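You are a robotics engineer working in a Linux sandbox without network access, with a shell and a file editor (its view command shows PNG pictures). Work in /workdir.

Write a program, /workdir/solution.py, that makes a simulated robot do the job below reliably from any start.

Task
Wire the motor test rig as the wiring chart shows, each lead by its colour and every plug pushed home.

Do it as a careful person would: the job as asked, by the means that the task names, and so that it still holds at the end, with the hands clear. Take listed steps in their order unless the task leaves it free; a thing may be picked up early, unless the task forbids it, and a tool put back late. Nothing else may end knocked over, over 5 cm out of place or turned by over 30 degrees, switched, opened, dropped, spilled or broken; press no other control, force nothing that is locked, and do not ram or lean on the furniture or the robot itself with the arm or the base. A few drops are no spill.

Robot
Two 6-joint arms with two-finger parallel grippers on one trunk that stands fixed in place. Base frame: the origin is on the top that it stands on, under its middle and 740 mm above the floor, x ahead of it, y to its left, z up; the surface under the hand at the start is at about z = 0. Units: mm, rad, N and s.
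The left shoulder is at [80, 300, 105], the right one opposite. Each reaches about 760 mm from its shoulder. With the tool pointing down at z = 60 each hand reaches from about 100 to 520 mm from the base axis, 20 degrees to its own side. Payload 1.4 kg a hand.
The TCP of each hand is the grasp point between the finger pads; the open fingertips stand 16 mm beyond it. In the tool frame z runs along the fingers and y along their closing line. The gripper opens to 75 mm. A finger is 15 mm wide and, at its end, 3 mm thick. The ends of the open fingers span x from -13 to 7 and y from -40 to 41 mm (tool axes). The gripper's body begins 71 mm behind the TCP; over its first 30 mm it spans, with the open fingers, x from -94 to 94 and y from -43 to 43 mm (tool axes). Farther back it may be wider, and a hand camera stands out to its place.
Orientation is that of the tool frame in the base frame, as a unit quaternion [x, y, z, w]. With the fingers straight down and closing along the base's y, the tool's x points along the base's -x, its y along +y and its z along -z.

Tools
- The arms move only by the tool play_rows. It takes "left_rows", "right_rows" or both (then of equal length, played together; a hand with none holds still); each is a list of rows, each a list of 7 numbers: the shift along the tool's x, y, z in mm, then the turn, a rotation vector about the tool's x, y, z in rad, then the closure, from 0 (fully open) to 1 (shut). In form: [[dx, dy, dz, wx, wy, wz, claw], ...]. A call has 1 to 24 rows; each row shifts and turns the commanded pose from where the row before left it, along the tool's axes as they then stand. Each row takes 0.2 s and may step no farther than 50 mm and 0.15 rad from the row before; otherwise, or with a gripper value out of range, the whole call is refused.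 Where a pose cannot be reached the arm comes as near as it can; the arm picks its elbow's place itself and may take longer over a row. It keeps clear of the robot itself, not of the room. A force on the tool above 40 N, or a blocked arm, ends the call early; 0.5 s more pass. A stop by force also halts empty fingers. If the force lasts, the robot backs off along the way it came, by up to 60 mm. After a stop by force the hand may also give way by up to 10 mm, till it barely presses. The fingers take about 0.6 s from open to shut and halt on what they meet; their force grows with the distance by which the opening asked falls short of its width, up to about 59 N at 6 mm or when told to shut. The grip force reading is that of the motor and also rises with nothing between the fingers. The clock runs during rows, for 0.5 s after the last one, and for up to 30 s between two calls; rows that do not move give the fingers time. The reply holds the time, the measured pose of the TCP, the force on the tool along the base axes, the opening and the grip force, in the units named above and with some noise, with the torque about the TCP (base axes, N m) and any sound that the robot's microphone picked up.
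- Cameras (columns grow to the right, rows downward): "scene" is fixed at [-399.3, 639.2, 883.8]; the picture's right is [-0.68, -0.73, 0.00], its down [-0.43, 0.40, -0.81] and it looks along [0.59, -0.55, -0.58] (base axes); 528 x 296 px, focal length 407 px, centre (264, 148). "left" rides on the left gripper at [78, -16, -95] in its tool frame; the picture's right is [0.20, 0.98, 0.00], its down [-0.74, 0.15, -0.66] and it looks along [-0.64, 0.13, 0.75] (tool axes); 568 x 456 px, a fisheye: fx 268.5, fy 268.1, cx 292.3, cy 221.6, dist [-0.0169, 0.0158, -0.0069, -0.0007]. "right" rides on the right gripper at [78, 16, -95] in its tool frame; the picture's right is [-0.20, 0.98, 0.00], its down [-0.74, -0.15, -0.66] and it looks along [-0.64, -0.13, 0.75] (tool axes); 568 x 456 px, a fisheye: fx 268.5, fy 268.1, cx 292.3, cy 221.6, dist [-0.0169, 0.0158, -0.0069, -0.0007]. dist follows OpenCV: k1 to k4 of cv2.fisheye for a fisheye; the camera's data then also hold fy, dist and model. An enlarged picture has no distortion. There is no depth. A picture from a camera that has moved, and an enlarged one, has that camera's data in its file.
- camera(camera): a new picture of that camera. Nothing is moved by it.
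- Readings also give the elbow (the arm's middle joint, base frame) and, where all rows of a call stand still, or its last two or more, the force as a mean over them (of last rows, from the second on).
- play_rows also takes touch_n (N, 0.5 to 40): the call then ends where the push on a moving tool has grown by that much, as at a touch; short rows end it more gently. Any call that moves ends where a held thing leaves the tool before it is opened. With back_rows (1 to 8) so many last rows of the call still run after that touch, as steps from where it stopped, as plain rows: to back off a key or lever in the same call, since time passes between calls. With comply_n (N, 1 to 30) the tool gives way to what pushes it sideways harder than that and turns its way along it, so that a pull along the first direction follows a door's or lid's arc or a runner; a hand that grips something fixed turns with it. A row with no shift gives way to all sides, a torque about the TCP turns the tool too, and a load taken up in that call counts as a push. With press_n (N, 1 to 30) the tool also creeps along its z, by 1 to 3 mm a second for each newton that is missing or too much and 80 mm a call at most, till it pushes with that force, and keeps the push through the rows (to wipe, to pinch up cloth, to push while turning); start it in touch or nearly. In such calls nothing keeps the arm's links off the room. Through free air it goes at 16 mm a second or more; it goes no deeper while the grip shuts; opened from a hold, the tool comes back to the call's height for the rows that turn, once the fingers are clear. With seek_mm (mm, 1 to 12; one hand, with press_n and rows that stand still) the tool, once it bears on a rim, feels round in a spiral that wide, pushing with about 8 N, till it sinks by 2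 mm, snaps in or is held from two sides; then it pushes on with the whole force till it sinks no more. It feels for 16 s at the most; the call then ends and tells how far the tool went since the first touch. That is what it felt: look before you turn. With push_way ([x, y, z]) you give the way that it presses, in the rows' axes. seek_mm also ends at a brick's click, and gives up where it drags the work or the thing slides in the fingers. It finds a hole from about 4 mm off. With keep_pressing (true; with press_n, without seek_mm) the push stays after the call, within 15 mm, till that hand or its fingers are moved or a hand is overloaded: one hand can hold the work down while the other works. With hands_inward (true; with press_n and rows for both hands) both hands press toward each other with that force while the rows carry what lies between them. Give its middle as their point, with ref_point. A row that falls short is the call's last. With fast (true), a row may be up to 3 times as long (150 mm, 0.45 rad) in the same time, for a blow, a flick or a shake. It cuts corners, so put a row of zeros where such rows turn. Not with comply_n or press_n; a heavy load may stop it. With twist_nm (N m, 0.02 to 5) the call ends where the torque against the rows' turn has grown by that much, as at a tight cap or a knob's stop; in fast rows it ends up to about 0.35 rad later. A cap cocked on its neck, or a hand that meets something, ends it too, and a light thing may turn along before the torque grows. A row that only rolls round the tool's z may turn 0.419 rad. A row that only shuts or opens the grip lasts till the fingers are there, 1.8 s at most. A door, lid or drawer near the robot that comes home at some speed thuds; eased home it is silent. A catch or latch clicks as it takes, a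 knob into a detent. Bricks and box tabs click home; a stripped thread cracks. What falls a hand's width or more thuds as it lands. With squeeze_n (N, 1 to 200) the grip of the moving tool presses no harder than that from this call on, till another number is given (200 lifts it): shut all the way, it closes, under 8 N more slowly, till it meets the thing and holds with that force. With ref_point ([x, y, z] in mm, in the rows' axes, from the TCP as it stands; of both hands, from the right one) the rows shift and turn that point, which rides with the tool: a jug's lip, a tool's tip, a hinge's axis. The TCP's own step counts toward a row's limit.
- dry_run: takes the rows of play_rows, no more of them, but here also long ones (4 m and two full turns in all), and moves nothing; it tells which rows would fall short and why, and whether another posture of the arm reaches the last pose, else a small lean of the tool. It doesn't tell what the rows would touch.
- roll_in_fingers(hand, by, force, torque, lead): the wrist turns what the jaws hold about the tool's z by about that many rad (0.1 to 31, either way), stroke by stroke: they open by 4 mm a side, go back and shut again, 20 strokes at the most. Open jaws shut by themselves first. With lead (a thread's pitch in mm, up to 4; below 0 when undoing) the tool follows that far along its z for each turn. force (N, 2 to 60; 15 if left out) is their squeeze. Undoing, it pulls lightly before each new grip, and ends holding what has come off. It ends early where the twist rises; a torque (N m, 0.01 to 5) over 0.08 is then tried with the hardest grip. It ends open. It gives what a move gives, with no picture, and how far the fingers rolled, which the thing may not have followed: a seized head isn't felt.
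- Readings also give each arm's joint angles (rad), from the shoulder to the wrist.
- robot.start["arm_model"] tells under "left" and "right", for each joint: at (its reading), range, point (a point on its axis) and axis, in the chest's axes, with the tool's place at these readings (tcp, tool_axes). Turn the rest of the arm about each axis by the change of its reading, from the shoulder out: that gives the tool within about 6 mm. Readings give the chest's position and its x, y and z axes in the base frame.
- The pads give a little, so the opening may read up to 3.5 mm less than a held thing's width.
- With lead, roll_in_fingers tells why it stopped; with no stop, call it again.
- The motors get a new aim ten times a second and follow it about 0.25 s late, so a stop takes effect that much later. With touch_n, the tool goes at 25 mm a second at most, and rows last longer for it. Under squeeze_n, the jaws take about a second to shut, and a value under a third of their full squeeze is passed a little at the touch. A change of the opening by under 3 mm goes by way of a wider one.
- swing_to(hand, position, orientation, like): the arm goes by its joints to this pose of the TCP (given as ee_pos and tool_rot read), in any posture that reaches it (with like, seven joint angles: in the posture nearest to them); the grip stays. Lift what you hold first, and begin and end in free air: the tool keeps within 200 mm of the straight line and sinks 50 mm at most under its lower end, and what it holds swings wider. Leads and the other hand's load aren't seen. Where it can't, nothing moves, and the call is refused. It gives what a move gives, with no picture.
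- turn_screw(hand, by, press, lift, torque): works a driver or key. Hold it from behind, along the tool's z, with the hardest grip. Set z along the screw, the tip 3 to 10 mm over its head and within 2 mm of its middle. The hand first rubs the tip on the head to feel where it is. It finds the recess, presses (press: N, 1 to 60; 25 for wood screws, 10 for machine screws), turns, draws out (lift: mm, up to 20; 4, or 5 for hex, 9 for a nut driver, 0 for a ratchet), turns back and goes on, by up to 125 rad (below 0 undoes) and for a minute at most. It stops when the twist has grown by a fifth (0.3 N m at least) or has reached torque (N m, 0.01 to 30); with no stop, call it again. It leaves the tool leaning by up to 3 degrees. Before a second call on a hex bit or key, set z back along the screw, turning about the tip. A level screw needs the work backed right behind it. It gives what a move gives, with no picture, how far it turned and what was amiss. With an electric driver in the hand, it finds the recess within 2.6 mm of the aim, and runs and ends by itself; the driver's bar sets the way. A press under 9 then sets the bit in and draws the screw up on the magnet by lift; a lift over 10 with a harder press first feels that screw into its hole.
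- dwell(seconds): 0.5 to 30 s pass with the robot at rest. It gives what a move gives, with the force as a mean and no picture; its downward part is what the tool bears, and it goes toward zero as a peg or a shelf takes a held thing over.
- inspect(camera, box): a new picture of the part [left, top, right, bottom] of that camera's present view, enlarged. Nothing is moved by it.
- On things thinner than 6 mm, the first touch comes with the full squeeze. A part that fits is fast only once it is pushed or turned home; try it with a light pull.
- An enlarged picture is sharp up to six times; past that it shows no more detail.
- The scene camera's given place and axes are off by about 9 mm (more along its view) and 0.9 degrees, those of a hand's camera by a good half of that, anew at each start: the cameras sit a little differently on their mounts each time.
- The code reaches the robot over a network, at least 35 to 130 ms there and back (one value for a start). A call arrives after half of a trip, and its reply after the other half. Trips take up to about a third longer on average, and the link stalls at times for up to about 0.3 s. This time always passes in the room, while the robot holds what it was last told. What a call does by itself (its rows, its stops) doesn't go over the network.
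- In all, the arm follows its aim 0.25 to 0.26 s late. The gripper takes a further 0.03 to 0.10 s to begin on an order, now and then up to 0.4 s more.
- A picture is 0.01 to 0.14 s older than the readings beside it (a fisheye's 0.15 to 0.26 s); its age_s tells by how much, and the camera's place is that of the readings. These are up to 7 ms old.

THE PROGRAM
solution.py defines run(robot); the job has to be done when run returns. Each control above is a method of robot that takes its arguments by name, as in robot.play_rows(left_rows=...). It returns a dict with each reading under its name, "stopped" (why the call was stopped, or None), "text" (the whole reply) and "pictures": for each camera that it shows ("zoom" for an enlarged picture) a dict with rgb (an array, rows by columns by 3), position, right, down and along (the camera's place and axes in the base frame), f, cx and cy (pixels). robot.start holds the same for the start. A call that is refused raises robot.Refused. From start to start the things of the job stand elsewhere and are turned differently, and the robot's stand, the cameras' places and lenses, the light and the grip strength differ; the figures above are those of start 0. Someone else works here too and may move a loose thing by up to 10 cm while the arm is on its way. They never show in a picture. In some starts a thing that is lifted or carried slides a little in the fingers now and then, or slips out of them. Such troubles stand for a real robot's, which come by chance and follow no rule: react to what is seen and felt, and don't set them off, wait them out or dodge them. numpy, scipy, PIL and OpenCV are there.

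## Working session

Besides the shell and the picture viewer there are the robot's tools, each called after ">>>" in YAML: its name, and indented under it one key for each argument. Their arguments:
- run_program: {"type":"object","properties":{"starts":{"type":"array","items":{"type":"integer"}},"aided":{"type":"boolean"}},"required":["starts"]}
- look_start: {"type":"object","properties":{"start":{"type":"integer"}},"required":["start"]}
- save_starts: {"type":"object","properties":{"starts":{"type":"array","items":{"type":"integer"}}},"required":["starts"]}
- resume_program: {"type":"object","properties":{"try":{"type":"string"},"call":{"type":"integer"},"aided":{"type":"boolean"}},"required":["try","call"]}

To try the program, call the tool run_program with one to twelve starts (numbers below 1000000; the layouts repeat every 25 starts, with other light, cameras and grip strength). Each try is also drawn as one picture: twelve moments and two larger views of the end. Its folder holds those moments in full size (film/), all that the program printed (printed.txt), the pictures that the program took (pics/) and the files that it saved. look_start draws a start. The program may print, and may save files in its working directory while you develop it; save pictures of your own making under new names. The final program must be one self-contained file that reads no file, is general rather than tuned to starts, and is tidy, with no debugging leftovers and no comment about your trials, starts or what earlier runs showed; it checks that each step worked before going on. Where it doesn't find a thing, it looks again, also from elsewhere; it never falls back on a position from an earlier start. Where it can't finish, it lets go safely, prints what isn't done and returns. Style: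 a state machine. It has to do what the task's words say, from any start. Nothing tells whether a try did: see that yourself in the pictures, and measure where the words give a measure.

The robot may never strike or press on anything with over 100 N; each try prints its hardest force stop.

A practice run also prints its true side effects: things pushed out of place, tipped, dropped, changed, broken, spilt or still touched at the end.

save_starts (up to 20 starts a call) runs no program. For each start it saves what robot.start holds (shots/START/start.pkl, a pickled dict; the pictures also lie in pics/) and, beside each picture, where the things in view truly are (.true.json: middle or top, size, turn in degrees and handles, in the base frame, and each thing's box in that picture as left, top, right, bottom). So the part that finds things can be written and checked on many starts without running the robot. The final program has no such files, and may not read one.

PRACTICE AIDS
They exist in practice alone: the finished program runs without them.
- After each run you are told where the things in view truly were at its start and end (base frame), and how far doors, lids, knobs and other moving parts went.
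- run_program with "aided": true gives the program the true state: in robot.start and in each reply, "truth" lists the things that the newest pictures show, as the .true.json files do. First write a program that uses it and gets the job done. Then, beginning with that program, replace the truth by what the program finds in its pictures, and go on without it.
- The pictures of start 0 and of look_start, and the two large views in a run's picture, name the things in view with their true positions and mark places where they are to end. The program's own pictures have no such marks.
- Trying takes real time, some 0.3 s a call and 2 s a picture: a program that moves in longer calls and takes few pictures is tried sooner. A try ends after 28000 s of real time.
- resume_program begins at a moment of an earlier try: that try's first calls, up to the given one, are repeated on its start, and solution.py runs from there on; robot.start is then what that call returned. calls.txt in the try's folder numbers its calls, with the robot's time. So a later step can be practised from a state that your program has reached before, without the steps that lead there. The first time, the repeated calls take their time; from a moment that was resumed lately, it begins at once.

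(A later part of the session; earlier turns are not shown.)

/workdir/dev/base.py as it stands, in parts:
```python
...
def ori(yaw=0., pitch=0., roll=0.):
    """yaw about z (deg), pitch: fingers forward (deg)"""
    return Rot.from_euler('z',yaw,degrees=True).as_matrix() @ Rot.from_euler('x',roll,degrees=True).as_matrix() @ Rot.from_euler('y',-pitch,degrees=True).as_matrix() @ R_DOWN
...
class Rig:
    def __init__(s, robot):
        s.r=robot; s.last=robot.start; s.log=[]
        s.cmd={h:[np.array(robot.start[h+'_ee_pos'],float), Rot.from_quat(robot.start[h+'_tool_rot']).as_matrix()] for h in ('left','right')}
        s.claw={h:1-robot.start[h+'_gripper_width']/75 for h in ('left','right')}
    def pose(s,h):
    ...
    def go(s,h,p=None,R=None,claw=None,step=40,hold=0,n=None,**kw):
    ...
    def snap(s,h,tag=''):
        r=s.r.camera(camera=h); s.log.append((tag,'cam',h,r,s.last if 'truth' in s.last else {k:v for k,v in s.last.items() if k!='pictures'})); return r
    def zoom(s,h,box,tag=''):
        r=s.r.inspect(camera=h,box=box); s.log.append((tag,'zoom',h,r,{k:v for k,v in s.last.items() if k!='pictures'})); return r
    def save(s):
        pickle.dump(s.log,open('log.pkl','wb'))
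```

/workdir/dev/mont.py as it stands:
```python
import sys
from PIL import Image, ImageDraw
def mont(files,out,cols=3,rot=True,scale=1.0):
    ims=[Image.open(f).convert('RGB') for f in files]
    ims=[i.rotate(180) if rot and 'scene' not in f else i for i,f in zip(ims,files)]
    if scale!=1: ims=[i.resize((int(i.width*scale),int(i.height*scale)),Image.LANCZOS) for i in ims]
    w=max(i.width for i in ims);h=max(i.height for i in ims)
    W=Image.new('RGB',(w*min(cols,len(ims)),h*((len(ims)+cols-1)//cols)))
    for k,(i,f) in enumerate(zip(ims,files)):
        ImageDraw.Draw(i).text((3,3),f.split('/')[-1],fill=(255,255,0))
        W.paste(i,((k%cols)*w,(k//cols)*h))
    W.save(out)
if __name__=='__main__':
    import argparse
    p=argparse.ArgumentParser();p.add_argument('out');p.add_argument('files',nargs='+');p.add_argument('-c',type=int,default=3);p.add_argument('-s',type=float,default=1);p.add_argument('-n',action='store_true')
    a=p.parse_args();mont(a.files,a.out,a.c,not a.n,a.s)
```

View /workdir/tmp/a.png

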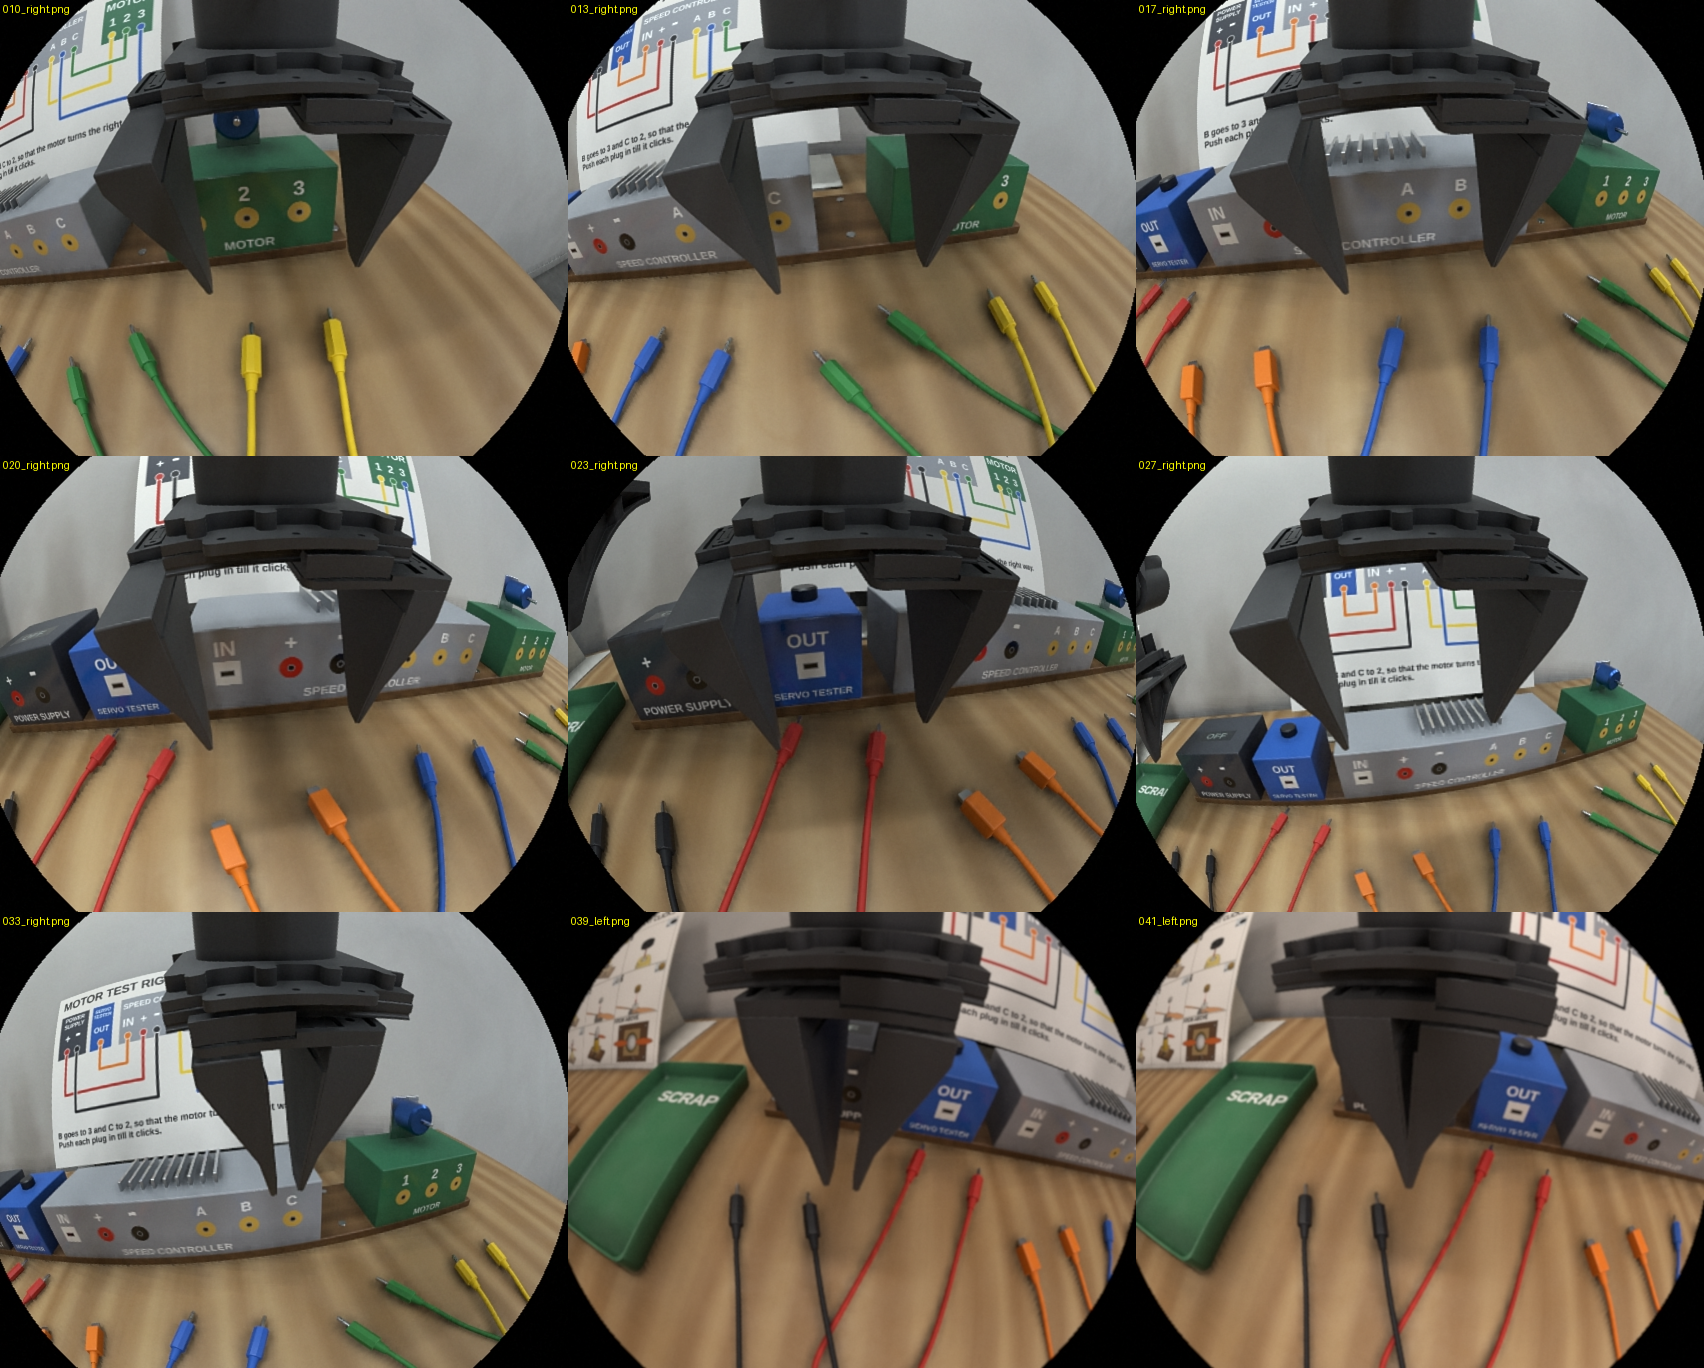

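View /workdir/tmp/b.png

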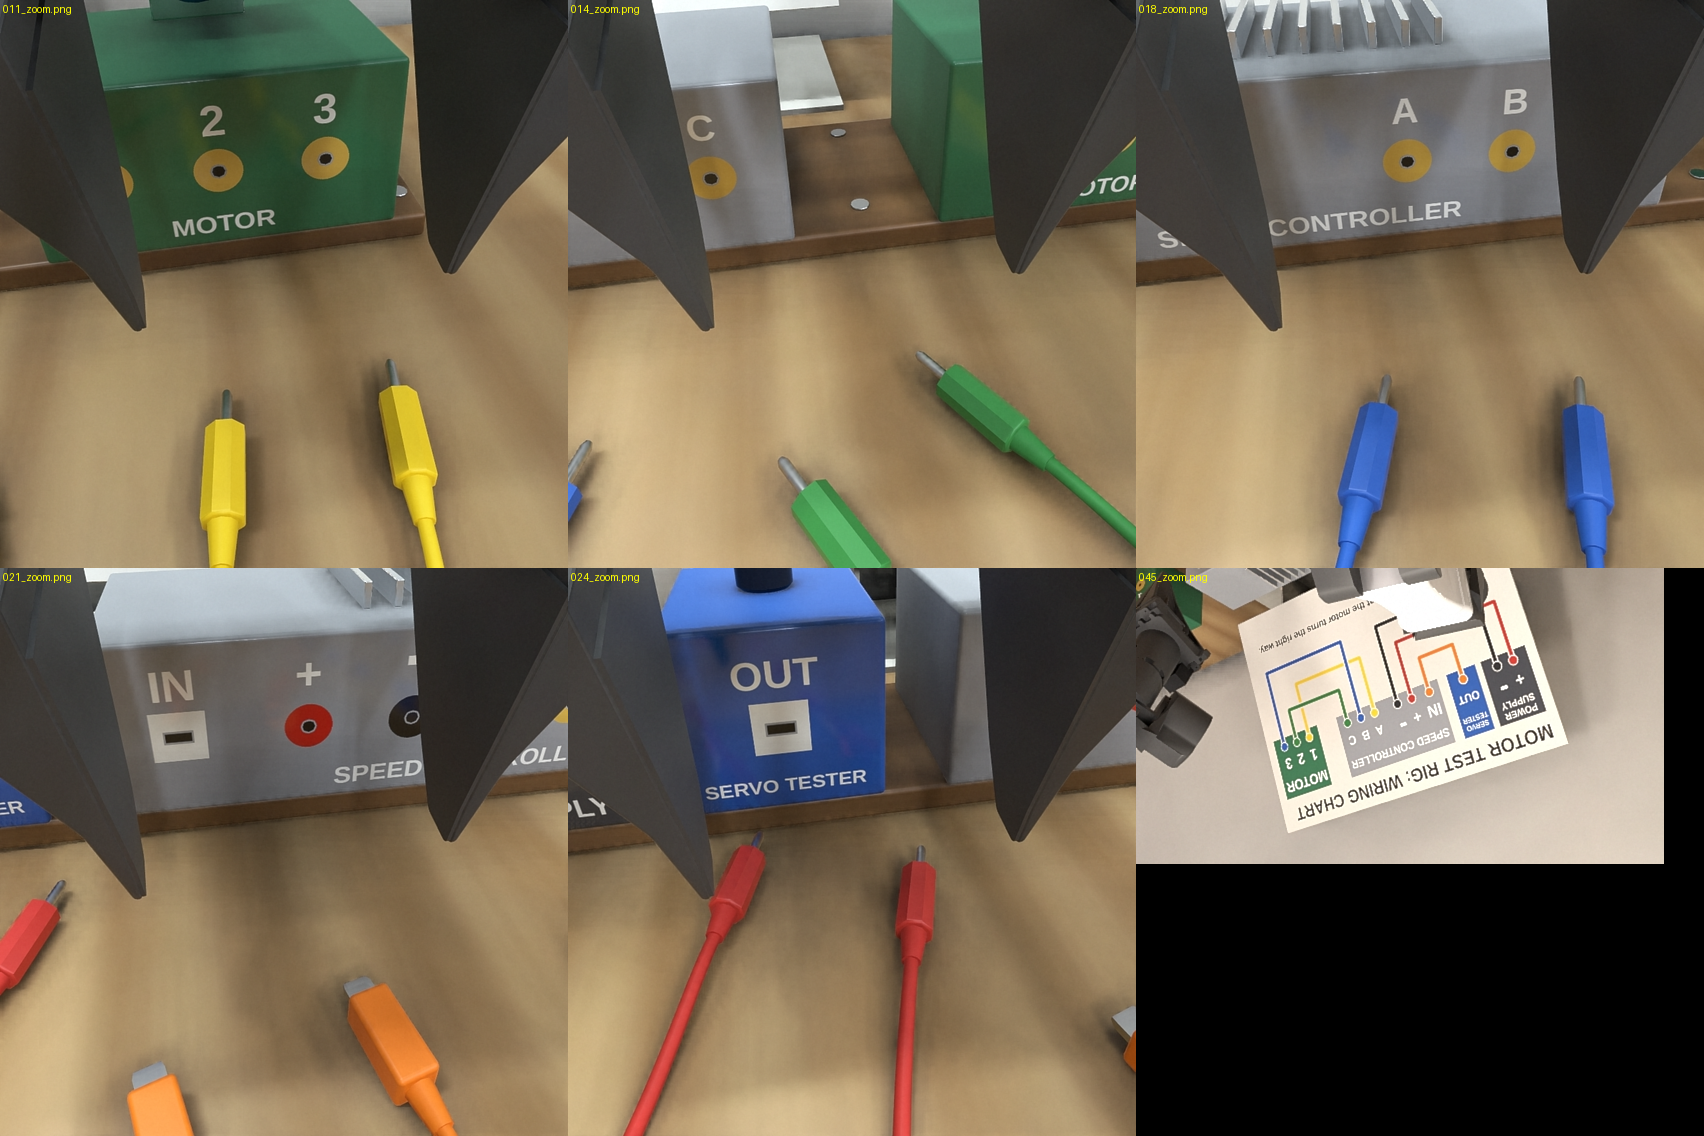

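```bash
cd /workdir; cat > dev/kin.py <<'EOF'
import numpy as np
from scipy.spatial.transform import Rotation as Rot
def rodr(v):
    v=np.asarray(v,float); a=np.linalg.norm(v)
    if a<1e-12: return np.eye(3)
    k=v/a; K=np.array([[0,-k[2],k[1]],[k[2],0,-k[0]],[-k[1],k[0],0]])
    return np.eye(3)+np.sin(a)*K+(1-np.cos(a))*K@K
class Chain:
    def __init__(s,m,chest=(0,0,105)):
        idx=[i for i,r in enumerate(m['range']) if r[1]>r[0]]
        s.idx=idx
        s.at=np.array(m['at'])[idx]; s.lim=np.array(m['range'])[idx]
        s.pt=np.array(m['point'])[idx]+chest; s.ax=np.array(m['axis'])[idx]; s.ax/=np.linalg.norm(s.ax,axis=1)[:,None]
        s.tcp=np.array(m['tcp'])+chest; s.R=Rot.from_matrix(np.array(m['tool_axes']).T).as_matrix()
    def fk(s,q,jac=False):
        R=np.eye(3);t=np.zeros(3);A=[];P=[]
        for i in range(len(q)):
            A.append(R@s.ax[i]);P.append(R@s.pt[i]+t)
            Ri=rodr(s.ax[i]*(q[i]-s.at[i])); t=t+R@(s.pt[i]-Ri@s.pt[i]); R=R@Ri
        p=R@s.tcp+t; R=R@s.R
        if not jac: return p,R
        A=np.array(A);P=np.array(P)
        return p,R,np.vstack([np.cross(A,p-P).T,A.T])
    def ik(s,p,R,q=None):
        q=s.at.copy() if q is None else np.array(q,float)
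        W=np.array([1,1,1,200,200,200.])
        for it in range(80):
            pc,Rc,J=s.fk(q,True)
            e=np.r_[p-pc,Rot.from_matrix(R@Rc.T).as_rotvec()]*W
            if np.linalg.norm(e)<0.05: break
            J=J*W[:,None]
            dq=np.linalg.solve(J.T@J+25*np.eye(len(q)),J.T@e)
            dq*=min(1,0.3/np.abs(dq).max())
            q=np.clip(q+dq,s.lim[:,0],s.lim[:,1])
        return q,np.linalg.norm(e)
EOF
cat > tmp/reach.py <<'EOF'
import sys; sys.path.insert(0,'dev')
from base import *; from kin import *
d=pickle.load(open('shots/0/start.pkl','rb'))
C=Chain(d['arm_model']['right'])
log=pickle.load(open('runs/004_start0/log.pkl','rb'))
for tag,k,h,r,l in log:
    if k=='cam' and h=='right':
        q=np.array(l['right_joint angles'])[C.idx]; p,R=C.fk(q); print(np.round(p-l['right_ee_pos'],1),np.round(np.degrees(Rot.from_matrix(R@Rot.from_quat(l['right_tool_rot']).as_matrix().T).as_rotvec()),2),q)
for pitch in (15,20,25,30,35):
  for x,z,yaw in ((460,32,0),(420,6,0),(420,6,-30),(420,6,30),(300,6,0),(300,6,-30),(300,6,30),(440,80,0)):
    ok=[y for y in range(-600,300,20) if (lambda q,e:e<0.5 and q[2]>0.25)(*C.ik(np.array([x,y,z]),ori(yaw,pitch)))]
    print(pitch,x,z,yaw,ok[0],ok[-1],len(ok)==(ok[-1]-ok[0])//20+1)
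EOF
python3 tmp/reach.py
```

```text
[-0.2 -0.2 -0.1] [-0.12 -0.03  0.05] [-0.096  0.169  1.623  1.351  1.571 -0.091]
[0.5 0.1 0.3] [ 0.07 -0.11 -0.04] [-0.257  0.133  1.887  0.869  1.506 -0.25 ]
[-0.4 -0.  -0.3] [0.02 0.05 0.01] [0.161 0.096 1.929 0.857 1.607 0.148]
[-0.3 -0.1  0.1] [ 0.09 -0.05  0.03] [0.529 0.272 1.721 0.918 1.696 0.506]
[-0.7 -0.2 -0.4] [0.   0.1  0.12] [0.775 0.574 1.283 1.094 1.747 0.75 ]
[ 0.2 -0.4  0. ] [-0.11  0.05 -0.09] [0.913 1.115 0.332 1.499 1.777 0.894]
[-0.2 -0.2 -0.4] [-0.06  0.1   0.03] [0.871 0.326 1.154 1.368 1.895 0.824]
[-0.   0.3 -0.4] [0.09 0.   0.06] [0.637 0.337 1.216 1.531 1.604 0.635]
[0.2 0.2 0.3] [ 0.06 -0.09 -0.08] [ 0.4   -0.073  1.85   0.902  1.752  0.363]
[-0.2 -0.4 -0.5] [-0.1   0.12 -0.05] [ 0.396 -0.079  1.857  0.897  1.749  0.356]
15 460 32 0 -600 20 True
15 420 6 0 -600 80 True
15 420 6 -30 -600 60 True
15 420 6 30 -600 80 True
15 300 6 0 -600 160 True
15 300 6 -30 -600 140 True
15 300 6 30 -600 160 True
15 440 80 0 -600 20 True
20 460 32 0 -600 40 True
20 420 6 0 -600 100 True
20 420 6 -30 -600 80 True
20 420 6 30 -600 120 True
20 300 6 0 -600 160 True
20 300 6 -30 -600 140 True
20 300 6 30 -600 180 True
20 440 80 0 -600 40 True
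25 460 32 0 -600 80 True
25 420 6 0 -600 120 True
25 420 6 -30 -600 80 True
25 420 6 30 -600 140 True
25 300 6 0 -600 180 True
25 300 6 -30 -600 140 True
25 300 6 30 -600 200 True
25 440 80 0 -600 60 True
30 460 32 0 -600 100 True
30 420 6 0 -600 140 True
30 420 6 -30 -600 80 True
30 420 6 30 -600 160 True
30 300 6 0 -600 180 True
30 300 6 -30 -600 140 True
30 300 6 30 -600 220 True
30 440 80 0 -600 80 True
35 460 32 0 -600 120 True
35 420 6 0 -600 140 True
35 420 6 -30 -600 80 True
35 420 6 30 -600 180 True
35 300 6 0 -600 200 True
35 300 6 -30 -600 120 True
35 300 6 30 -600 240 True
35 440 80 0 -600 100 True
```

```bash
cd /workdir; cat > dev/e2.py <<'EOF'
def run(robot):
    g=Rig(robot)
    g.go('left',[300,380,130],ori(0,25),hold=2)
    for k,(x,y,z,yaw,p,ro) in enumerate([(350,-420,70,0,25,0),(390,-340,45,0,25,0),(350,-280,100,-20,20,0),(390,-220,45,0,25,0),(350,-150,100,20,25,0),(390,-120,45,0,25,0),(390,-20,45,0,25,0),(350,0,120,-20,30,0),(390,80,45,0,25,0),(360,100,90,25,25,0),(300,-100,180,0,35,0),(300,-300,180,15,25,0)]):
        g.go('right',[x,y,z],ori(yaw,p,ro),hold=2)
        g.snap('right','rig')
        g.zoom('right',[130,60,450,380],'rig')
    g.go('right',[330,-120,80],ori(0,25),hold=2)
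    g.go('left',[330,150,150],ori(0,25),hold=2)
    g.go('left',[340,100,60],ori(-80,25),hold=2)
    g.snap('left','side')
    g.zoom('left',[130,60,450,380],'side')
    g.go('right',claw=1-11/75,hold=3)
    g.zoom('left',[130,60,450,380],'side')
    g.go('right',[300,-400,130],ori(0,25),claw=0,hold=2)
    for k,(x,y,z,yaw,p,ro) in enumerate([(350,-50,100,-20,25,0),(390,-20,45,0,25,0),(390,80,45,0,25,0),(350,130,100,20,25,0),(390,180,45,0,25,0),(390,240,45,0,25,0),(350,300,100,-20,20,0),(300,100,180,0,35,0),(300,300,180,-15,25,0)]):
        g.go('left',[x,y,z],ori(yaw,p,ro),hold=2)
        g.snap('left','rig')
        g.zoom('left',[130,60,450,380],'rig')
    g.save()
EOF
cat dev/base.py dev/e2.py > solution.py
```

```text
(no output)
```

>>> run_program:
  starts: [0,12]
  aided: true

```text
start 0: the program ran to its end; ended at 60 s after 72 calls; force stops 0; side effects: none; picture: runs/005_start0/film.png
truly, at the start (base frame, mm): red lead middle [291.0, 144.0, 4.0]; red plug middle [415.0, 137.0, 6.0], turned -107.0 degrees; red plug middle [396.0, 80.0, 6.0], turned -109.0 degrees; black lead middle [224.0, 207.0, 3.0]; black plug middle [335.0, 275.0, 6.0], turned -69.0 degrees; black plug middle [341.0, 216.0, 6.0], turned -70.0 degrees; orange lead middle [252.0, -19.0, 4.0]; orange plug middle [327.0, 34.0, 6.0], turned -74.0 degrees; orange plug middle [343.0, -24.0, 6.0], turned -76.0 degrees; yellow lead middle [247.0, -370.0, 4.0]; yellow plug middle [355.0, -356.0, 6.0], turned -96.0 degrees; yellow plug middle [357.0, -408.0, 6.0], turned -98.0 degrees; blue lead middle [244.0, -95.0, 5.0]; blue plug middle [359.0, -104.0, 6.0], turned -107.0 degrees; blue plug middle [348.0, -161.0, 6.0], turned -109.0 degrees; green lead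 middle [260.0, -315.0, 3.0]
truly, at the end (base frame, mm): red lead middle [291.0, 144.0, 4.0]; red plug middle [415.0, 137.0, 6.0], turned -107.0 degrees; red plug middle [396.0, 80.0, 6.0], turned -109.0 degrees; black lead middle [224.0, 207.0, 3.0]; black plug middle [335.0, 275.0, 6.0], turned -69.0 degrees; black plug middle [341.0, 216.0, 6.0], turned -70.0 degrees; orange lead middle [252.0, -19.0, 4.0]; orange plug middle [327.0, 34.0, 6.0], turned -74.0 degrees; orange plug middle [343.0, -24.0, 6.0], turned -76.0 degrees; yellow lead middle [247.0, -370.0, 4.0]; yellow plug middle [355.0, -356.0, 6.0], turned -96.0 degrees; yellow plug middle [357.0, -408.0, 6.0], turned -98.0 degrees; blue lead middle [244.0, -95.0, 5.0]; blue plug middle [359.0, -104.0, 6.0], turned -107.0 degrees; blue plug middle [348.0, -161.0, 6.0], turned -109.0 degrees; green lead middle [260.0, -315.0, 3.0]
5.0 g 0.1 stop None pics [] real 1.6
t=24.5 right cmd [ 300. -100.  180.] [-0. 35.  0.] got [300.3 -97.4 179.8] [ 0.33 35.06 -0.1 ] F [1.0, 2.4, 0.6] w 75.0 g 0.2 stop None pics [] real 1.8
t=26.9 right cmd [ 300. -300.  180.] [15. 25.  0.] got [ 298.9 -301.1  179.4] [14.8  25.25 -0.14] F [-0.7, -0.6, -0.7] w 75.0 g 0.0 stop None pics [] real 1.8
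t=29.4 right cmd [ 330. -120.   80.] [-0. 25.  0.] got [ 329.2 -118.    79.5] [ 0.39 24.96  0.15] F [0.4, 0.1, 1.0] w 75.0 g 0.0 stop None pics [] real 1.4
t=31.7 left cmd [330. 150. 150.] [-0. 25.  0.] got [327.8 150.2 149.2] [-0.05 24.96 -0.22] F [-3.0, 1.6, -3.5] w 75.0 g 0.1 stop None pics [] real 1.7
t=35.1 left cmd [340. 100.  60.] [-80.  25.   0.] got [340.5  99.9  60.1] [-79.85  24.92   0.08] F [-2.8, 1.2, 0.4] w 75.0 g 0.0 stop None pics [] real 3.5
t=37.3 right cmd [ 330. -120.   80.] [-0. 25.  0.] got [ 329.4 -118.5   79.3] [ 0.09 25.07 -0.14] F [0.3, 0.6, 0.8] w 10.9 g 0.0 stop None pics [] real 1.4
t=40.1 right cmd [ 300. -400.  130.] [-0. 25.  0.] got [ 299.8 -400.4  130.8] [-0.19 25.18 -0.31] F [-1.5, 0.7, -2.1] w 74.6 g 0.0 stop None pics [] real 2.0
t=43.0 left cmd [350. -50. 100.] [-20.  25.   0.] got [349.5 -50.4  99.4] [-20.03  25.28  -0.35] F [-1.2, 1.0, 0.4] w 75.0 g 0.2 stop None pics [] real 1.7
t=44.9 left cmd [390. -20.  45.] [-0. 25.  0.] got [389.  -18.9  45.9] [-0.25 24.71 -0.06] F [-1.8, 1.9, 0.3] w 75.0 g 0.1 stop None pics [] real 1.4
t=46.8 left cmd [390.  80.  45.] [-0. 25.  0.] got [389.8  81.   44.3] [ 0.22 24.96 -0.05] F [2.2, -2.3, -0.1] w 75.0 g 0.0 stop None pics [] real 1.5
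t=48.8 left cmd [350. 130. 100.] [20. 25.  0.] got [349.2 128.3  99.4] [19.79 24.84 -0.11] F [0.7, -1.6, -0.8] w 75.0 g 0.1 stop None pics [] real 1.4
t=50.7 left cmd [390. 180.  45.] [-0. 25.  0.] got [388.8 182.1  48.1] [ 0.27 24.96  0.17] F [-1.1, 0.2, 0.4] w 75.0 g 0.1 stop None pics [] real 1.1
t=52.4 left cmd [390. 240.  45.] [-0. 25.  0.] got [389.4 241.1  45. ] [ 0.3  24.96  0.29] F [2.1, -1.0, 0.8] w 75.0 g 0.1 stop None pics [] real 1.1
t=54.4 left cmd [350. 300. 100.] [-20.  20.   0.] got [347.6 301.6  99.3] [-19.87  19.87   0.09] F [-0.2, 0.3, -0.1] w 75.0 g 0.1 stop None pics [] real 1.3
t=57.1 left cmd [300. 100. 180.] [-0. 35.  0.] got [300.7  99.3 179.4] [-0.17 35.02 -0.55] F [-2.0, 1.2, -1.5] w 75.0 g 0.1 stop None pics [] real 1.8
t=59.4 left cmd [300. 300. 180.] [-15.  25.   0.] got [300.8 298.5 180.5] [-14.94  25.15   0.04] F [-3.2, -1.9, -2.2] w 75.0 g 0.0 stop None pics [] real 1.8

start 12: the program crashed; ended at 0 s after 1 calls; force stops 0; side effects: none; picture: runs/005_start12/film.png
truly, at the start (base frame, mm): red lead middle [291.0, -46.0, 3.0]; red plug middle [393.0, 10.0, 6.0], turned -64.0 degrees; red plug middle [419.0, -44.0, 6.0], turned -64.0 degrees; black lead middle [186.0, 183.0, 3.0]; black plug middle [302.0, 139.0, 6.0], turned -125.0 degrees; black plug middle [267.0, 89.0, 6.0], turned -125.0 degrees; orange lead middle [300.0, -142.0, 3.0]; orange plug middle [357.0, -71.0, 6.0], turned -58.0 degrees; orange plug middle [389.0, -122.0, 6.0], turned -58.0 degrees; yellow lead middle [294.0, -504.0, 3.0]; yellow plug middle [406.0, -478.0, 6.0], turned -92.0 degrees; yellow plug middle [403.0, -538.0, 6.0], turned -92.0 degrees; blue lead middle [292.0, -218.0, 3.0]; blue plug middle [407.0, -175.0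, 6.0], turned -91.0 degrees; blue plug middle [406.0, -235.0, 6.0], turned -90.0 degrees; green lead middle [264.0, -311.0, 3.0]
truly, at the end (base frame, mm): red lead middle [291.0, -46.0, 3.0]; red plug middle [393.0, 10.0, 6.0], turned -64.0 degrees; red plug middle [419.0, -44.0, 6.0], turned -64.0 degrees; black lead middle [186.0, 183.0, 3.0]; black plug middle [302.0, 139.0, 6.0], turned -125.0 degrees; black plug middle [267.0, 89.0, 6.0], turned -125.0 degrees; orange lead middle [300.0, -142.0, 3.0]; orange plug middle [357.0, -71.0, 6.0], turned -58.0 degrees; orange plug middle [389.0, -122.0, 6.0], turned -58.0 degrees; yellow lead middle [294.0, -504.0, 3.0]; yellow plug middle [406.0, -478.0, 6.0], turned -92.0 degrees; yellow plug middle [403.0, -538.0, 6.0], turned -92.0 degrees; blue lead middle [292.0, -218.0, 3.0]; blue plug middle [407.0, -175.0, 6.0], turned -91.0 degrees; blue plug middle [406.0, -235.0, 6.0], turned -90.0 degrees; green lead middle [264.0, -311.0, 3.0]
Traceback (most recent call last):
  File "solution.py", line 48, in run
    g.go('left',[300,380,130],ori(0,25),hold=2)
    ~~~~^^^^^^^^^^^^^^^^^^^^^^^^^^^^^^^^^^^^^^^
  File "solution.py", line 35, in go
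    s.last=s.r.play_rows(**{h+'_rows':rows[i:i+24]},**kw)
           ~~~~~~~~~~~~~^^^^^^^^^^^^^^^^^^^^^^^^^^^^^^^^^
Refused: -0.0013333333333331865 is not a number from 0 to 1
```

```bash
cd /workdir; ls runs; cat runs/*_start12/printed.txt
```

```text
002_start1
004_start0
005_start0
005_start12
Traceback (most recent call last):
  File "solution.py", line 48, in run
    g.go('left',[300,380,130],ori(0,25),hold=2)
    ~~~~^^^^^^^^^^^^^^^^^^^^^^^^^^^^^^^^^^^^^^^
  File "solution.py", line 35, in go
    s.last=s.r.play_rows(**{h+'_rows':rows[i:i+24]},**kw)
           ~~~~~~~~~~~~~^^^^^^^^^^^^^^^^^^^^^^^^^^^^^^^^^
Refused: -0.0013333333333331865 is not a number from 0 to 1
```

```bash
cd /workdir; sed -i "s|s.claw={h:1-robot.start\[h+'_gripper_width'\]/75 for|s.claw={h:float(np.clip(1-robot.start[h+'_gripper_width']/75,0,1)) for|" dev/base.py; cat dev/base.py dev/e2.py > solution.py; P=runs/005_start0/pics; ls $P | grep png | tr '\n' ' '
```

```text
000_left.png 000_right.png 000_scene.png 003_right.png 004_zoom.png 007_right.png 008_zoom.png 010_right.png 011_zoom.png 013_right.png 014_zoom.png 017_right.png 018_zoom.png 020_right.png 021_zoom.png 023_right.png 024_zoom.png 027_right.png 028_zoom.png 030_right.png 031_zoom.png 033_right.png 034_zoom.png 037_right.png 038_zoom.png 040_right.png 041_zoom.png 046_left.png 047_zoom.png 050_zoom.png 054_left.png 055_zoom.png 057_left.png 058_zoom.png 060_left.png 061_zoom.png 064_left.png 065_zoom.png 067_left.png 068_zoom.png 070_left.png 071_zoom.png 074_left.png 075_zoom.png 077_left.png 078_zoom.png 081_left.png 082_zoom.png 
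```

>>> run_program:
  starts: [12,9,3]
  aided: true

```text
start 12: the program ran to its end; ended at 54 s after 72 calls; force stops 0; side effects: pp scrap was pushed out of place; picture: runs/006_start12/film.png
truly, at the start (base frame, mm): red lead middle [291.0, -46.0, 3.0]; red plug middle [393.0, 10.0, 6.0], turned -64.0 degrees; red plug middle [419.0, -44.0, 6.0], turned -64.0 degrees; black lead middle [186.0, 183.0, 3.0]; black plug middle [302.0, 139.0, 6.0], turned -125.0 degrees; black plug middle [267.0, 89.0, 6.0], turned -125.0 degrees; orange lead middle [300.0, -142.0, 3.0]; orange plug middle [357.0, -71.0, 6.0], turned -58.0 degrees; orange plug middle [389.0, -122.0, 6.0], turned -58.0 degrees; yellow lead middle [294.0, -504.0, 3.0]; yellow plug middle [406.0, -478.0, 6.0], turned -92.0 degrees; yellow plug middle [403.0, -538.0, 6.0], turned -92.0 degrees; blue lead middle [292.0, -218.0, 3.0]; blue plug middle [407.0, -175.0, 6.0], turned -91.0 degrees; blue plug middle [406.0, -235.0, 6.0], turned -90.0 degrees; green lead middle [264.0, -311.0, 3.0]
truly, at the end (base frame, mm): red lead middle [291.0, -46.0, 3.0]; red plug middle [393.0, 10.0, 6.0], turned -64.0 degrees; red plug middle [419.0, -44.0, 6.0], turned -64.0 degrees; black lead middle [186.0, 183.0, 3.0]; black plug middle [302.0, 139.0, 6.0], turned -125.0 degrees; black plug middle [267.0, 89.0, 6.0], turned -125.0 degrees; orange lead middle [300.0, -142.0, 3.0]; orange plug middle [357.0, -71.0, 6.0], turned -58.0 degrees; orange plug middle [389.0, -122.0, 6.0], turned -58.0 degrees; yellow lead middle [294.0, -504.0, 3.0]; yellow plug middle [406.0, -478.0, 6.0], turned -92.0 degrees; yellow plug middle [403.0, -538.0, 6.0], turned -92.0 degrees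; blue lead middle [292.0, -218.0, 3.0]; blue plug middle [407.0, -175.0, 6.0], turned -91.0 degrees; blue plug middle [406.0, -235.0, 6.0], turned -90.0 degrees; green lead middle [264.0, -311.0, 3.0]
.0 right cmd [ 300. -100.  180.] [-0. 35.  0.] got [301.  -95.9 179.2] [ 1.100e-01  3.517e+01 -3.000e-02] F [1.7, 1.2, 1.4] w 75.1 g 0.1 stop None pics [] real 2.0
t=24.1 right cmd [ 300. -300.  180.] [15. 25.  0.] got [ 302.  -302.1  179.6] [14.67 25.24 -0.22] F [-2.8, -0.1, -1.4] w 75.1 g 0.1 stop None pics [] real 1.4
t=26.5 right cmd [ 330. -120.   80.] [-0. 25.  0.] got [ 329.6 -119.4   81.7] [-0.   24.96  0.  ] F [2.1, 1.0, 0.5] w 75.1 g 0.1 stop None pics [] real 1.8
t=28.7 left cmd [330. 150. 150.] [-0. 25.  0.] got [329.1 148.6 150.6] [-0.16 25.29 -0.2 ] F [-1.6, 1.5, -1.3] w 75.1 g 0.0 stop None pics [] real 1.8
t=32.1 left cmd [340. 100.  60.] [-80.  25.   0.] got [341.7 100.   60.7] [-7.968e+01  2.527e+01  2.000e-02] F [-3.2, 1.3, -0.2] w 75.1 g 0.0 stop None pics [] real 3.3
t=34.0 right cmd [ 330. -120.   80.] [-0. 25.  0.] got [ 330.3 -119.4   81.4] [-0.09 24.96  0.14] F [-0.3, -0.6, -0.2] w 11.1 g 0.0 stop None pics [] real 1.4
t=36.7 right cmd [ 300. -400.  130.] [-0. 25.  0.] got [ 301.1 -400.8  131.1] [-0.36 25.07 -0.04] F [-1.4, 1.2, -1.8] w 75.1 g 0.0 stop None pics [] real 2.1
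t=39.5 left cmd [350. -50. 100.] [-20.  25.   0.] got [347.3 -50.1 100. ] [-20.48  24.94  -0.31] F [-1.7, 3.3, -1.6] w 75.1 g 0.1 stop None pics [] real 2.6
t=41.2 left cmd [390. -20.  45.] [-0. 25.  0.] got [388.6 -19.   44.3] [-0.25 24.96 -0.06] F [-0.7, -0.6, 0.9] w 75.1 g 0.1 stop None pics [] real 1.3
t=42.9 left cmd [390.  80.  45.] [-0. 25.  0.] got [388.8  80.   43.9] [ 0.19 25.07  0.31] F [2.2, -1.5, 0.2] w 75.1 g 0.1 stop None pics [] real 1.4
t=44.7 left cmd [350. 130. 100.] [20. 25.  0.] got [348.4 129.5  99.6] [19.72 25.1   0.09] F [1.1, -0.6, 0.8] w 75.1 g 0.0 stop None pics [] real 1.5
t=46.4 left cmd [390. 180.  45.] [-0. 25.  0.] got [391.1 181.7  45.2] [ 0.05 25.07  0.22] F [-1.8, 0.1, 1.9] w 75.1 g 0.1 stop None pics [] real 1.5
t=48.0 left cmd [390. 240.  45.] [-0. 25.  0.] got [389.2 241.5  45.9] [ 0.25 25.07  0.06] F [2.4, -1.0, 0.4] w 75.1 g 0.0 stop None pics [] real 1.5
t=49.7 left cmd [350. 300. 100.] [-20.  20.   0.] got [347.5 300.5 100.7] [-1.988e+01  2.011e+01  2.000e-02] F [0.8, -1.1, -0.6] w 75.1 g 0.0 stop None pics [] real 1.5
t=52.1 left cmd [300. 100. 180.] [-0. 35.  0.] got [297.9 102.4 179.1] [-0.14 34.8  -0.08] F [1.9, -1.5, 1.7] w 75.1 g 0.0 stop None pics [] real 1.8
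t=54.2 left cmd [300. 300. 180.] [-15.  25.   0.] got [301.  300.  183.7] [-15.03  25.38   0.21] F [-1.4, 0.2, -2.0] w 75.1 g 0.0 stop None pics [] real 1.6

start 9: the program ran to its end; ended at 53 s after 72 calls; force stops 0; side effects: none; picture: runs/006_start9/film.png
truly, at the start (base frame, mm): red lead middle [263.0, 195.0, 3.0]; red plug middle [373.0, 253.0, 6.0], turned -76.0 degrees; red plug middle [388.0, 194.0, 6.0], turned -76.0 degrees; black lead middle [255.0, 329.0, 3.0]; black plug middle [376.0, 359.0, 6.0], turned -90.0 degrees; black plug middle [376.0, 299.0, 6.0], turned -90.0 degrees; orange lead middle [282.0, 63.0, 3.0]; orange plug middle [364.0, 104.0, 6.0], turned -83.0 degrees; orange plug middle [371.0, 44.0, 6.0], turned -83.0 degrees; yellow lead middle [269.0, -232.0, 3.0]; yellow plug middle [380.0, -203.0, 6.0], turned -90.0 degrees; yellow plug middle [380.0, -263.0, 6.0], turned -90.0 degrees; blue lead middle [280.0, -41.0, 3.0]; blue plug middle [395.0, -9.0, 6.0], turned -89.0 degrees; blue plug middle [396.0, -69.0, 6.0], turned -89.0 degrees; green lead middle [241.0, -152.0, 3.0]
truly, at the end (base frame, mm): red lead middle [263.0, 195.0, 3.0]; red plug middle [373.0, 253.0, 6.0], turned -76.0 degrees; red plug middle [388.0, 194.0, 6.0], turned -76.0 degrees; black lead middle [255.0, 329.0, 3.0]; black plug middle [376.0, 359.0, 6.0], turned -90.0 degrees; black plug middle [376.0, 299.0, 6.0], turned -90.0 degrees; orange lead middle [282.0, 63.0, 3.0]; orange plug middle [364.0, 104.0, 6.0], turned -83.0 degrees; orange plug middle [371.0, 44.0, 6.0], turned -83.0 degrees; yellow lead middle [269.0, -232.0, 3.0]; yellow plug middle [380.0, -203.0, 6.0], turned -90.0 degrees; yellow plug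 middle [380.0, -263.0, 6.0], turned -90.0 degrees; blue lead middle [280.0, -41.0, 3.0]; blue plug middle [395.0, -9.0, 6.0], turned -89.0 degrees; blue plug middle [396.0, -69.0, 6.0], turned -89.0 degrees; green lead middle [241.0, -152.0, 3.0]
00. -100.  180.] [-0. 35.  0.] got [299.8 -99.8 179.5] [-3.00e-02  3.48e+01 -1.10e-01] F [2.1, 1.8, 1.4] w 75.0 g 0.0 stop None pics [] real 2.0
t=23.5 right cmd [ 300. -300.  180.] [15. 25.  0.] got [ 300.6 -299.   179.6] [14.78 25.24 -0.25] F [0.8, -0.2, -0.6] w 75.0 g 0.1 stop None pics [] real 1.6
t=25.8 right cmd [ 330. -120.   80.] [-0. 25.  0.] got [ 333.2 -120.1   79.4] [-2.000e-02  2.496e+01 -1.100e-01] F [-2.0, -2.1, -1.3] w 75.0 g 0.2 stop None pics [] real 2.0
t=27.9 left cmd [330. 150. 150.] [-0. 25.  0.] got [328.8 150.4 148.4] [-0.14 25.18 -0.09] F [-1.2, -0.1, -1.0] w 75.0 g 0.1 stop None pics [] real 1.8
t=31.3 left cmd [340. 100.  60.] [-80.  25.   0.] got [340.1  99.4  58.7] [-7.960e+01  2.478e+01  4.000e-02] F [-2.4, 2.1, -0.8] w 75.0 g 0.1 stop None pics [] real 3.2
t=33.2 right cmd [ 330. -120.   80.] [-0. 25.  0.] got [ 333.3 -119.9   79.7] [-0.   24.96  0.  ] F [0.0, -0.2, 0.5] w 11.2 g 0.0 stop None pics [] real 1.5
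t=35.9 right cmd [ 300. -400.  130.] [-0. 25.  0.] got [ 302.1 -402.1  129.2] [-0.32 25.18 -0.4 ] F [-1.5, 0.4, -0.9] w 75.0 g 0.0 stop None pics [] real 2.4
t=38.6 left cmd [350. -50. 100.] [-20.  25.   0.] got [348.5 -49.5  99.9] [-20.36  25.27  -0.28] F [-0.6, 1.2, 0.4] w 75.0 g 0.0 stop None pics [] real 2.3
t=40.3 left cmd [390. -20.  45.] [-0. 25.  0.] got [388.7 -18.8  45.2] [-0.31 25.07  0.19] F [1.0, 0.1, 2.1] w 75.0 g 0.0 stop None pics [] real 1.4
t=42.1 left cmd [390.  80.  45.] [-0. 25.  0.] got [388.2  80.6  44.3] [ 0.24 25.18  0.53] F [2.4, -2.2, 0.5] w 75.0 g 0.0 stop None pics [] real 1.4
t=43.8 left cmd [350. 130. 100.] [20. 25.  0.] got [349.7 130.6  98.7] [19.67 25.06 -0.13] F [0.3, -2.6, -0.5] w 75.0 g 0.0 stop None pics [] real 1.5
t=45.5 left cmd [390. 180.  45.] [-0. 25.  0.] got [388.2 177.8  46.4] [ 1.100e-01  2.507e+01 -2.000e-02] F [-0.8, 0.1, 2.1] w 75.0 g 0.0 stop None pics [] real 1.4
t=47.0 left cmd [390. 240.  45.] [-0. 25.  0.] got [390.4 240.4  44.6] [ 0.14 24.96  0.09] F [3.0, -0.2, -0.4] w 75.0 g 0.1 stop None pics [] real 1.3
t=48.7 left cmd [350. 300. 100.] [-20.  20.   0.] got [350.8 301.1  98.9] [-19.5   19.73   0.12] F [0.2, -0.1, -1.1] w 75.0 g 0.0 stop None pics [] real 1.2
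t=51.0 left cmd [300. 100. 180.] [-0. 35.  0.] got [296.6  97.3 179.4] [-0.22 35.02  0.07] F [-1.5, 2.4, -2.3] w 75.0 g 0.1 stop None pics [] real 1.9
t=53.1 left cmd [300. 300. 180.] [-15.  25.   0.] got [298.1 299.7 181.2] [-14.81  25.39   0.16] F [-1.6, 1.3, -2.4] w 75.0 g 0.1 stop None pics [] real 1.6

start 3: the program ran to its end; ended at 55 s after 72 calls; force stops 0; side effects: none; picture: runs/006_start3/film.png
truly, at the start (base frame, mm): red lead middle [230.0, 101.0, 3.0]; red plug middle [348.0, 137.0, 6.0], turned -87.0 degrees; red plug middle [352.0, 77.0, 6.0], turned -87.0 degrees; black lead middle [299.0, 179.0, 3.0]; black plug middle [416.0, 197.0, 6.0], turned -86.0 degrees; black plug middle [420.0, 137.0, 6.0], turned -86.0 degrees; orange lead middle [249.0, -8.0, 3.0]; orange plug middle [340.0, 6.0, 6.0], turned -100.0 degrees; orange plug middle [329.0, -53.0, 6.0], turned -100.0 degrees; yellow lead middle [197.0, -332.0, 3.0]; yellow plug middle [311.0, -321.0, 6.0], turned -100.0 degrees; yellow plug middle [301.0, -380.0, 6.0], turned -100.0 degrees; blue lead middle [331.0, -77.0, 6.0]; blue plug middle [416.0, 7.0, 6.0], turned -95.0 degrees; blue plug middle [411.0, -53.0, 6.0], turned -95.0 degrees; green lead middle [272.0, -162.0, 3.0]
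truly, at the end (base frame, mm): red lead middle [230.0, 101.0, 3.0]; red plug middle [348.0, 137.0, 6.0], turned -87.0 degrees; red plug middle [352.0, 77.0, 6.0], turned -87.0 degrees; black lead middle [299.0, 179.0, 3.0]; black plug middle [416.0, 197.0, 6.0], turned -86.0 degrees; black plug middle [420.0, 137.0, 6.0], turned -86.0 degrees; orange lead middle [249.0, -8.0, 3.0]; orange plug middle [340.0, 6.0, 6.0], turned -100.0 degrees; orange plug middle [329.0, -53.0, 6.0], turned -100.0 degrees; yellow lead middle [197.0, -332.0, 3.0]; yellow plug middle [311.0, -321.0, 6.0], turned -100.0 degrees; yellow plug middle [301.0, -380.0, 6.0], turned -100.0 degrees; blue lead middle [331.0, -77.0, 6.0]; blue plug middle [416.0, 7.0, 6.0], turned -95.0 degrees; blue plug middle [411.0, -53.0, 6.0], turned -95.0 degrees; green lead middle [272.0, -162.0, 3.0]
 real 1.5
t=22.1 right cmd [ 300. -100.  180.] [-0. 35.  0.] got [302.3 -99.9 180.7] [ 0.22 34.91 -0.07] F [1.0, 2.0, 1.2] w 75.1 g 0.0 stop None pics [] real 1.6
t=24.2 right cmd [ 300. -300.  180.] [15. 25.  0.] got [ 299.4 -297.5  181. ] [14.53 25.12 -0.3 ] F [-1.4, -0.1, -1.5] w 75.1 g 0.1 stop None pics [] real 1.7
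t=26.6 right cmd [ 330. -120.   80.] [-0. 25.  0.] got [ 329.6 -117.6   80.8] [ 0.25 24.82  0.06] F [-3.1, -2.3, -1.3] w 75.1 g 0.0 stop None pics [] real 1.8
t=28.8 left cmd [330. 150. 150.] [-0. 25.  0.] got [329.5 150.8 149.7] [-0.25 24.82 -0.06] F [-2.7, 1.3, -2.1] w 75.1 g 0.0 stop None pics [] real 2.0
t=32.1 left cmd [340. 100.  60.] [-80.  25.   0.] got [339.1 100.5  59.3] [-79.97  25.    -0.15] F [2.3, -1.9, 0.3] w 75.1 g 0.0 stop None pics [] real 3.3
t=34.1 right cmd [ 330. -120.   80.] [-0. 25.  0.] got [ 329.4 -117.2   81. ] [ 0.05 24.96  0.22] F [-1.0, 0.1, -0.4] w 10.8 g 0.1 stop None pics [] real 1.5
t=36.8 right cmd [ 300. -400.  130.] [-0. 25.  0.] got [ 299.6 -399.5  127.8] [-0.27 25.07 -0.17] F [-2.1, 1.1, -1.1] w 74.8 g 0.1 stop None pics [] real 2.3
t=39.5 left cmd [350. -50. 100.] [-20.  25.   0.] got [350.  -48.9  99.7] [-20.19  24.89  -0.03] F [-2.5, 3.9, -1.2] w 75.1 g 0.1 stop None pics [] real 2.2
t=41.3 left cmd [390. -20.  45.] [-0. 25.  0.] got [390.3 -18.4  44.3] [-0.22 24.71  0.05] F [0.9, -1.0, 2.2] w 75.1 g 0.0 stop None pics [] real 1.3
t=43.1 left cmd [390.  80.  45.] [-0. 25.  0.] got [389.9  80.7  43.1] [ 0.16 24.82  0.2 ] F [3.7, -2.8, -1.0] w 75.1 g 0.1 stop None pics [] real 1.3
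t=44.8 left cmd [350. 130. 100.] [20. 25.  0.] got [349.6 131.3 100. ] [19.96 25.12  0.04] F [1.8, -1.4, 0.6] w 75.1 g 0.0 stop None pics [] real 1.4
t=46.6 left cmd [390. 180.  45.] [-0. 25.  0.] got [389.8 180.9  45. ] [ 0.3  24.96  0.29] F [-0.3, 0.4, 0.3] w 75.1 g 0.0 stop None pics [] real 1.4
t=48.2 left cmd [390. 240.  45.] [-0. 25.  0.] got [389.2 240.4  44.2] [ 0.32 24.71  0.4 ] F [3.6, -1.1, 0.2] w 75.1 g 0.0 stop None pics [] real 1.2
t=49.9 left cmd [350. 300. 100.] [-20.  20.   0.] got [348.6 300.  101. ] [-1.988e+01  2.011e+01  2.000e-02] F [0.4, 0.0, -2.2] w 75.1 g 0.0 stop None pics [] real 1.4
t=52.3 left cmd [300. 100. 180.] [-0. 35.  0.] got [300.7 100.8 179.9] [-0.4  35.02 -0.12] F [-1.9, 0.8, -1.1] w 75.1 g 0.1 stop None pics [] real 1.9
t=54.4 left cmd [300. 300. 180.] [-15.  25.   0.] got [299.4 299.5 180.8] [-1.472e+01  2.516e+01 -1.000e-02] F [-0.4, 0.8, -2.0] w 75.1 g 0.1 stop None pics [] real 1.8
```

```bash
cd /workdir; P=runs/005_start0/pics; python3 dev/mont.py tmp/a.png $P/046_left.png $P/047_zoom.png $P/050_zoom.png $P/008_zoom.png $P/021_zoom.png $P/068_zoom.png; python3 dev/mont.py tmp/b.png runs/006_start12/film/*.png -c 4 -n -s 0.7
```

```text
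(no output)
```

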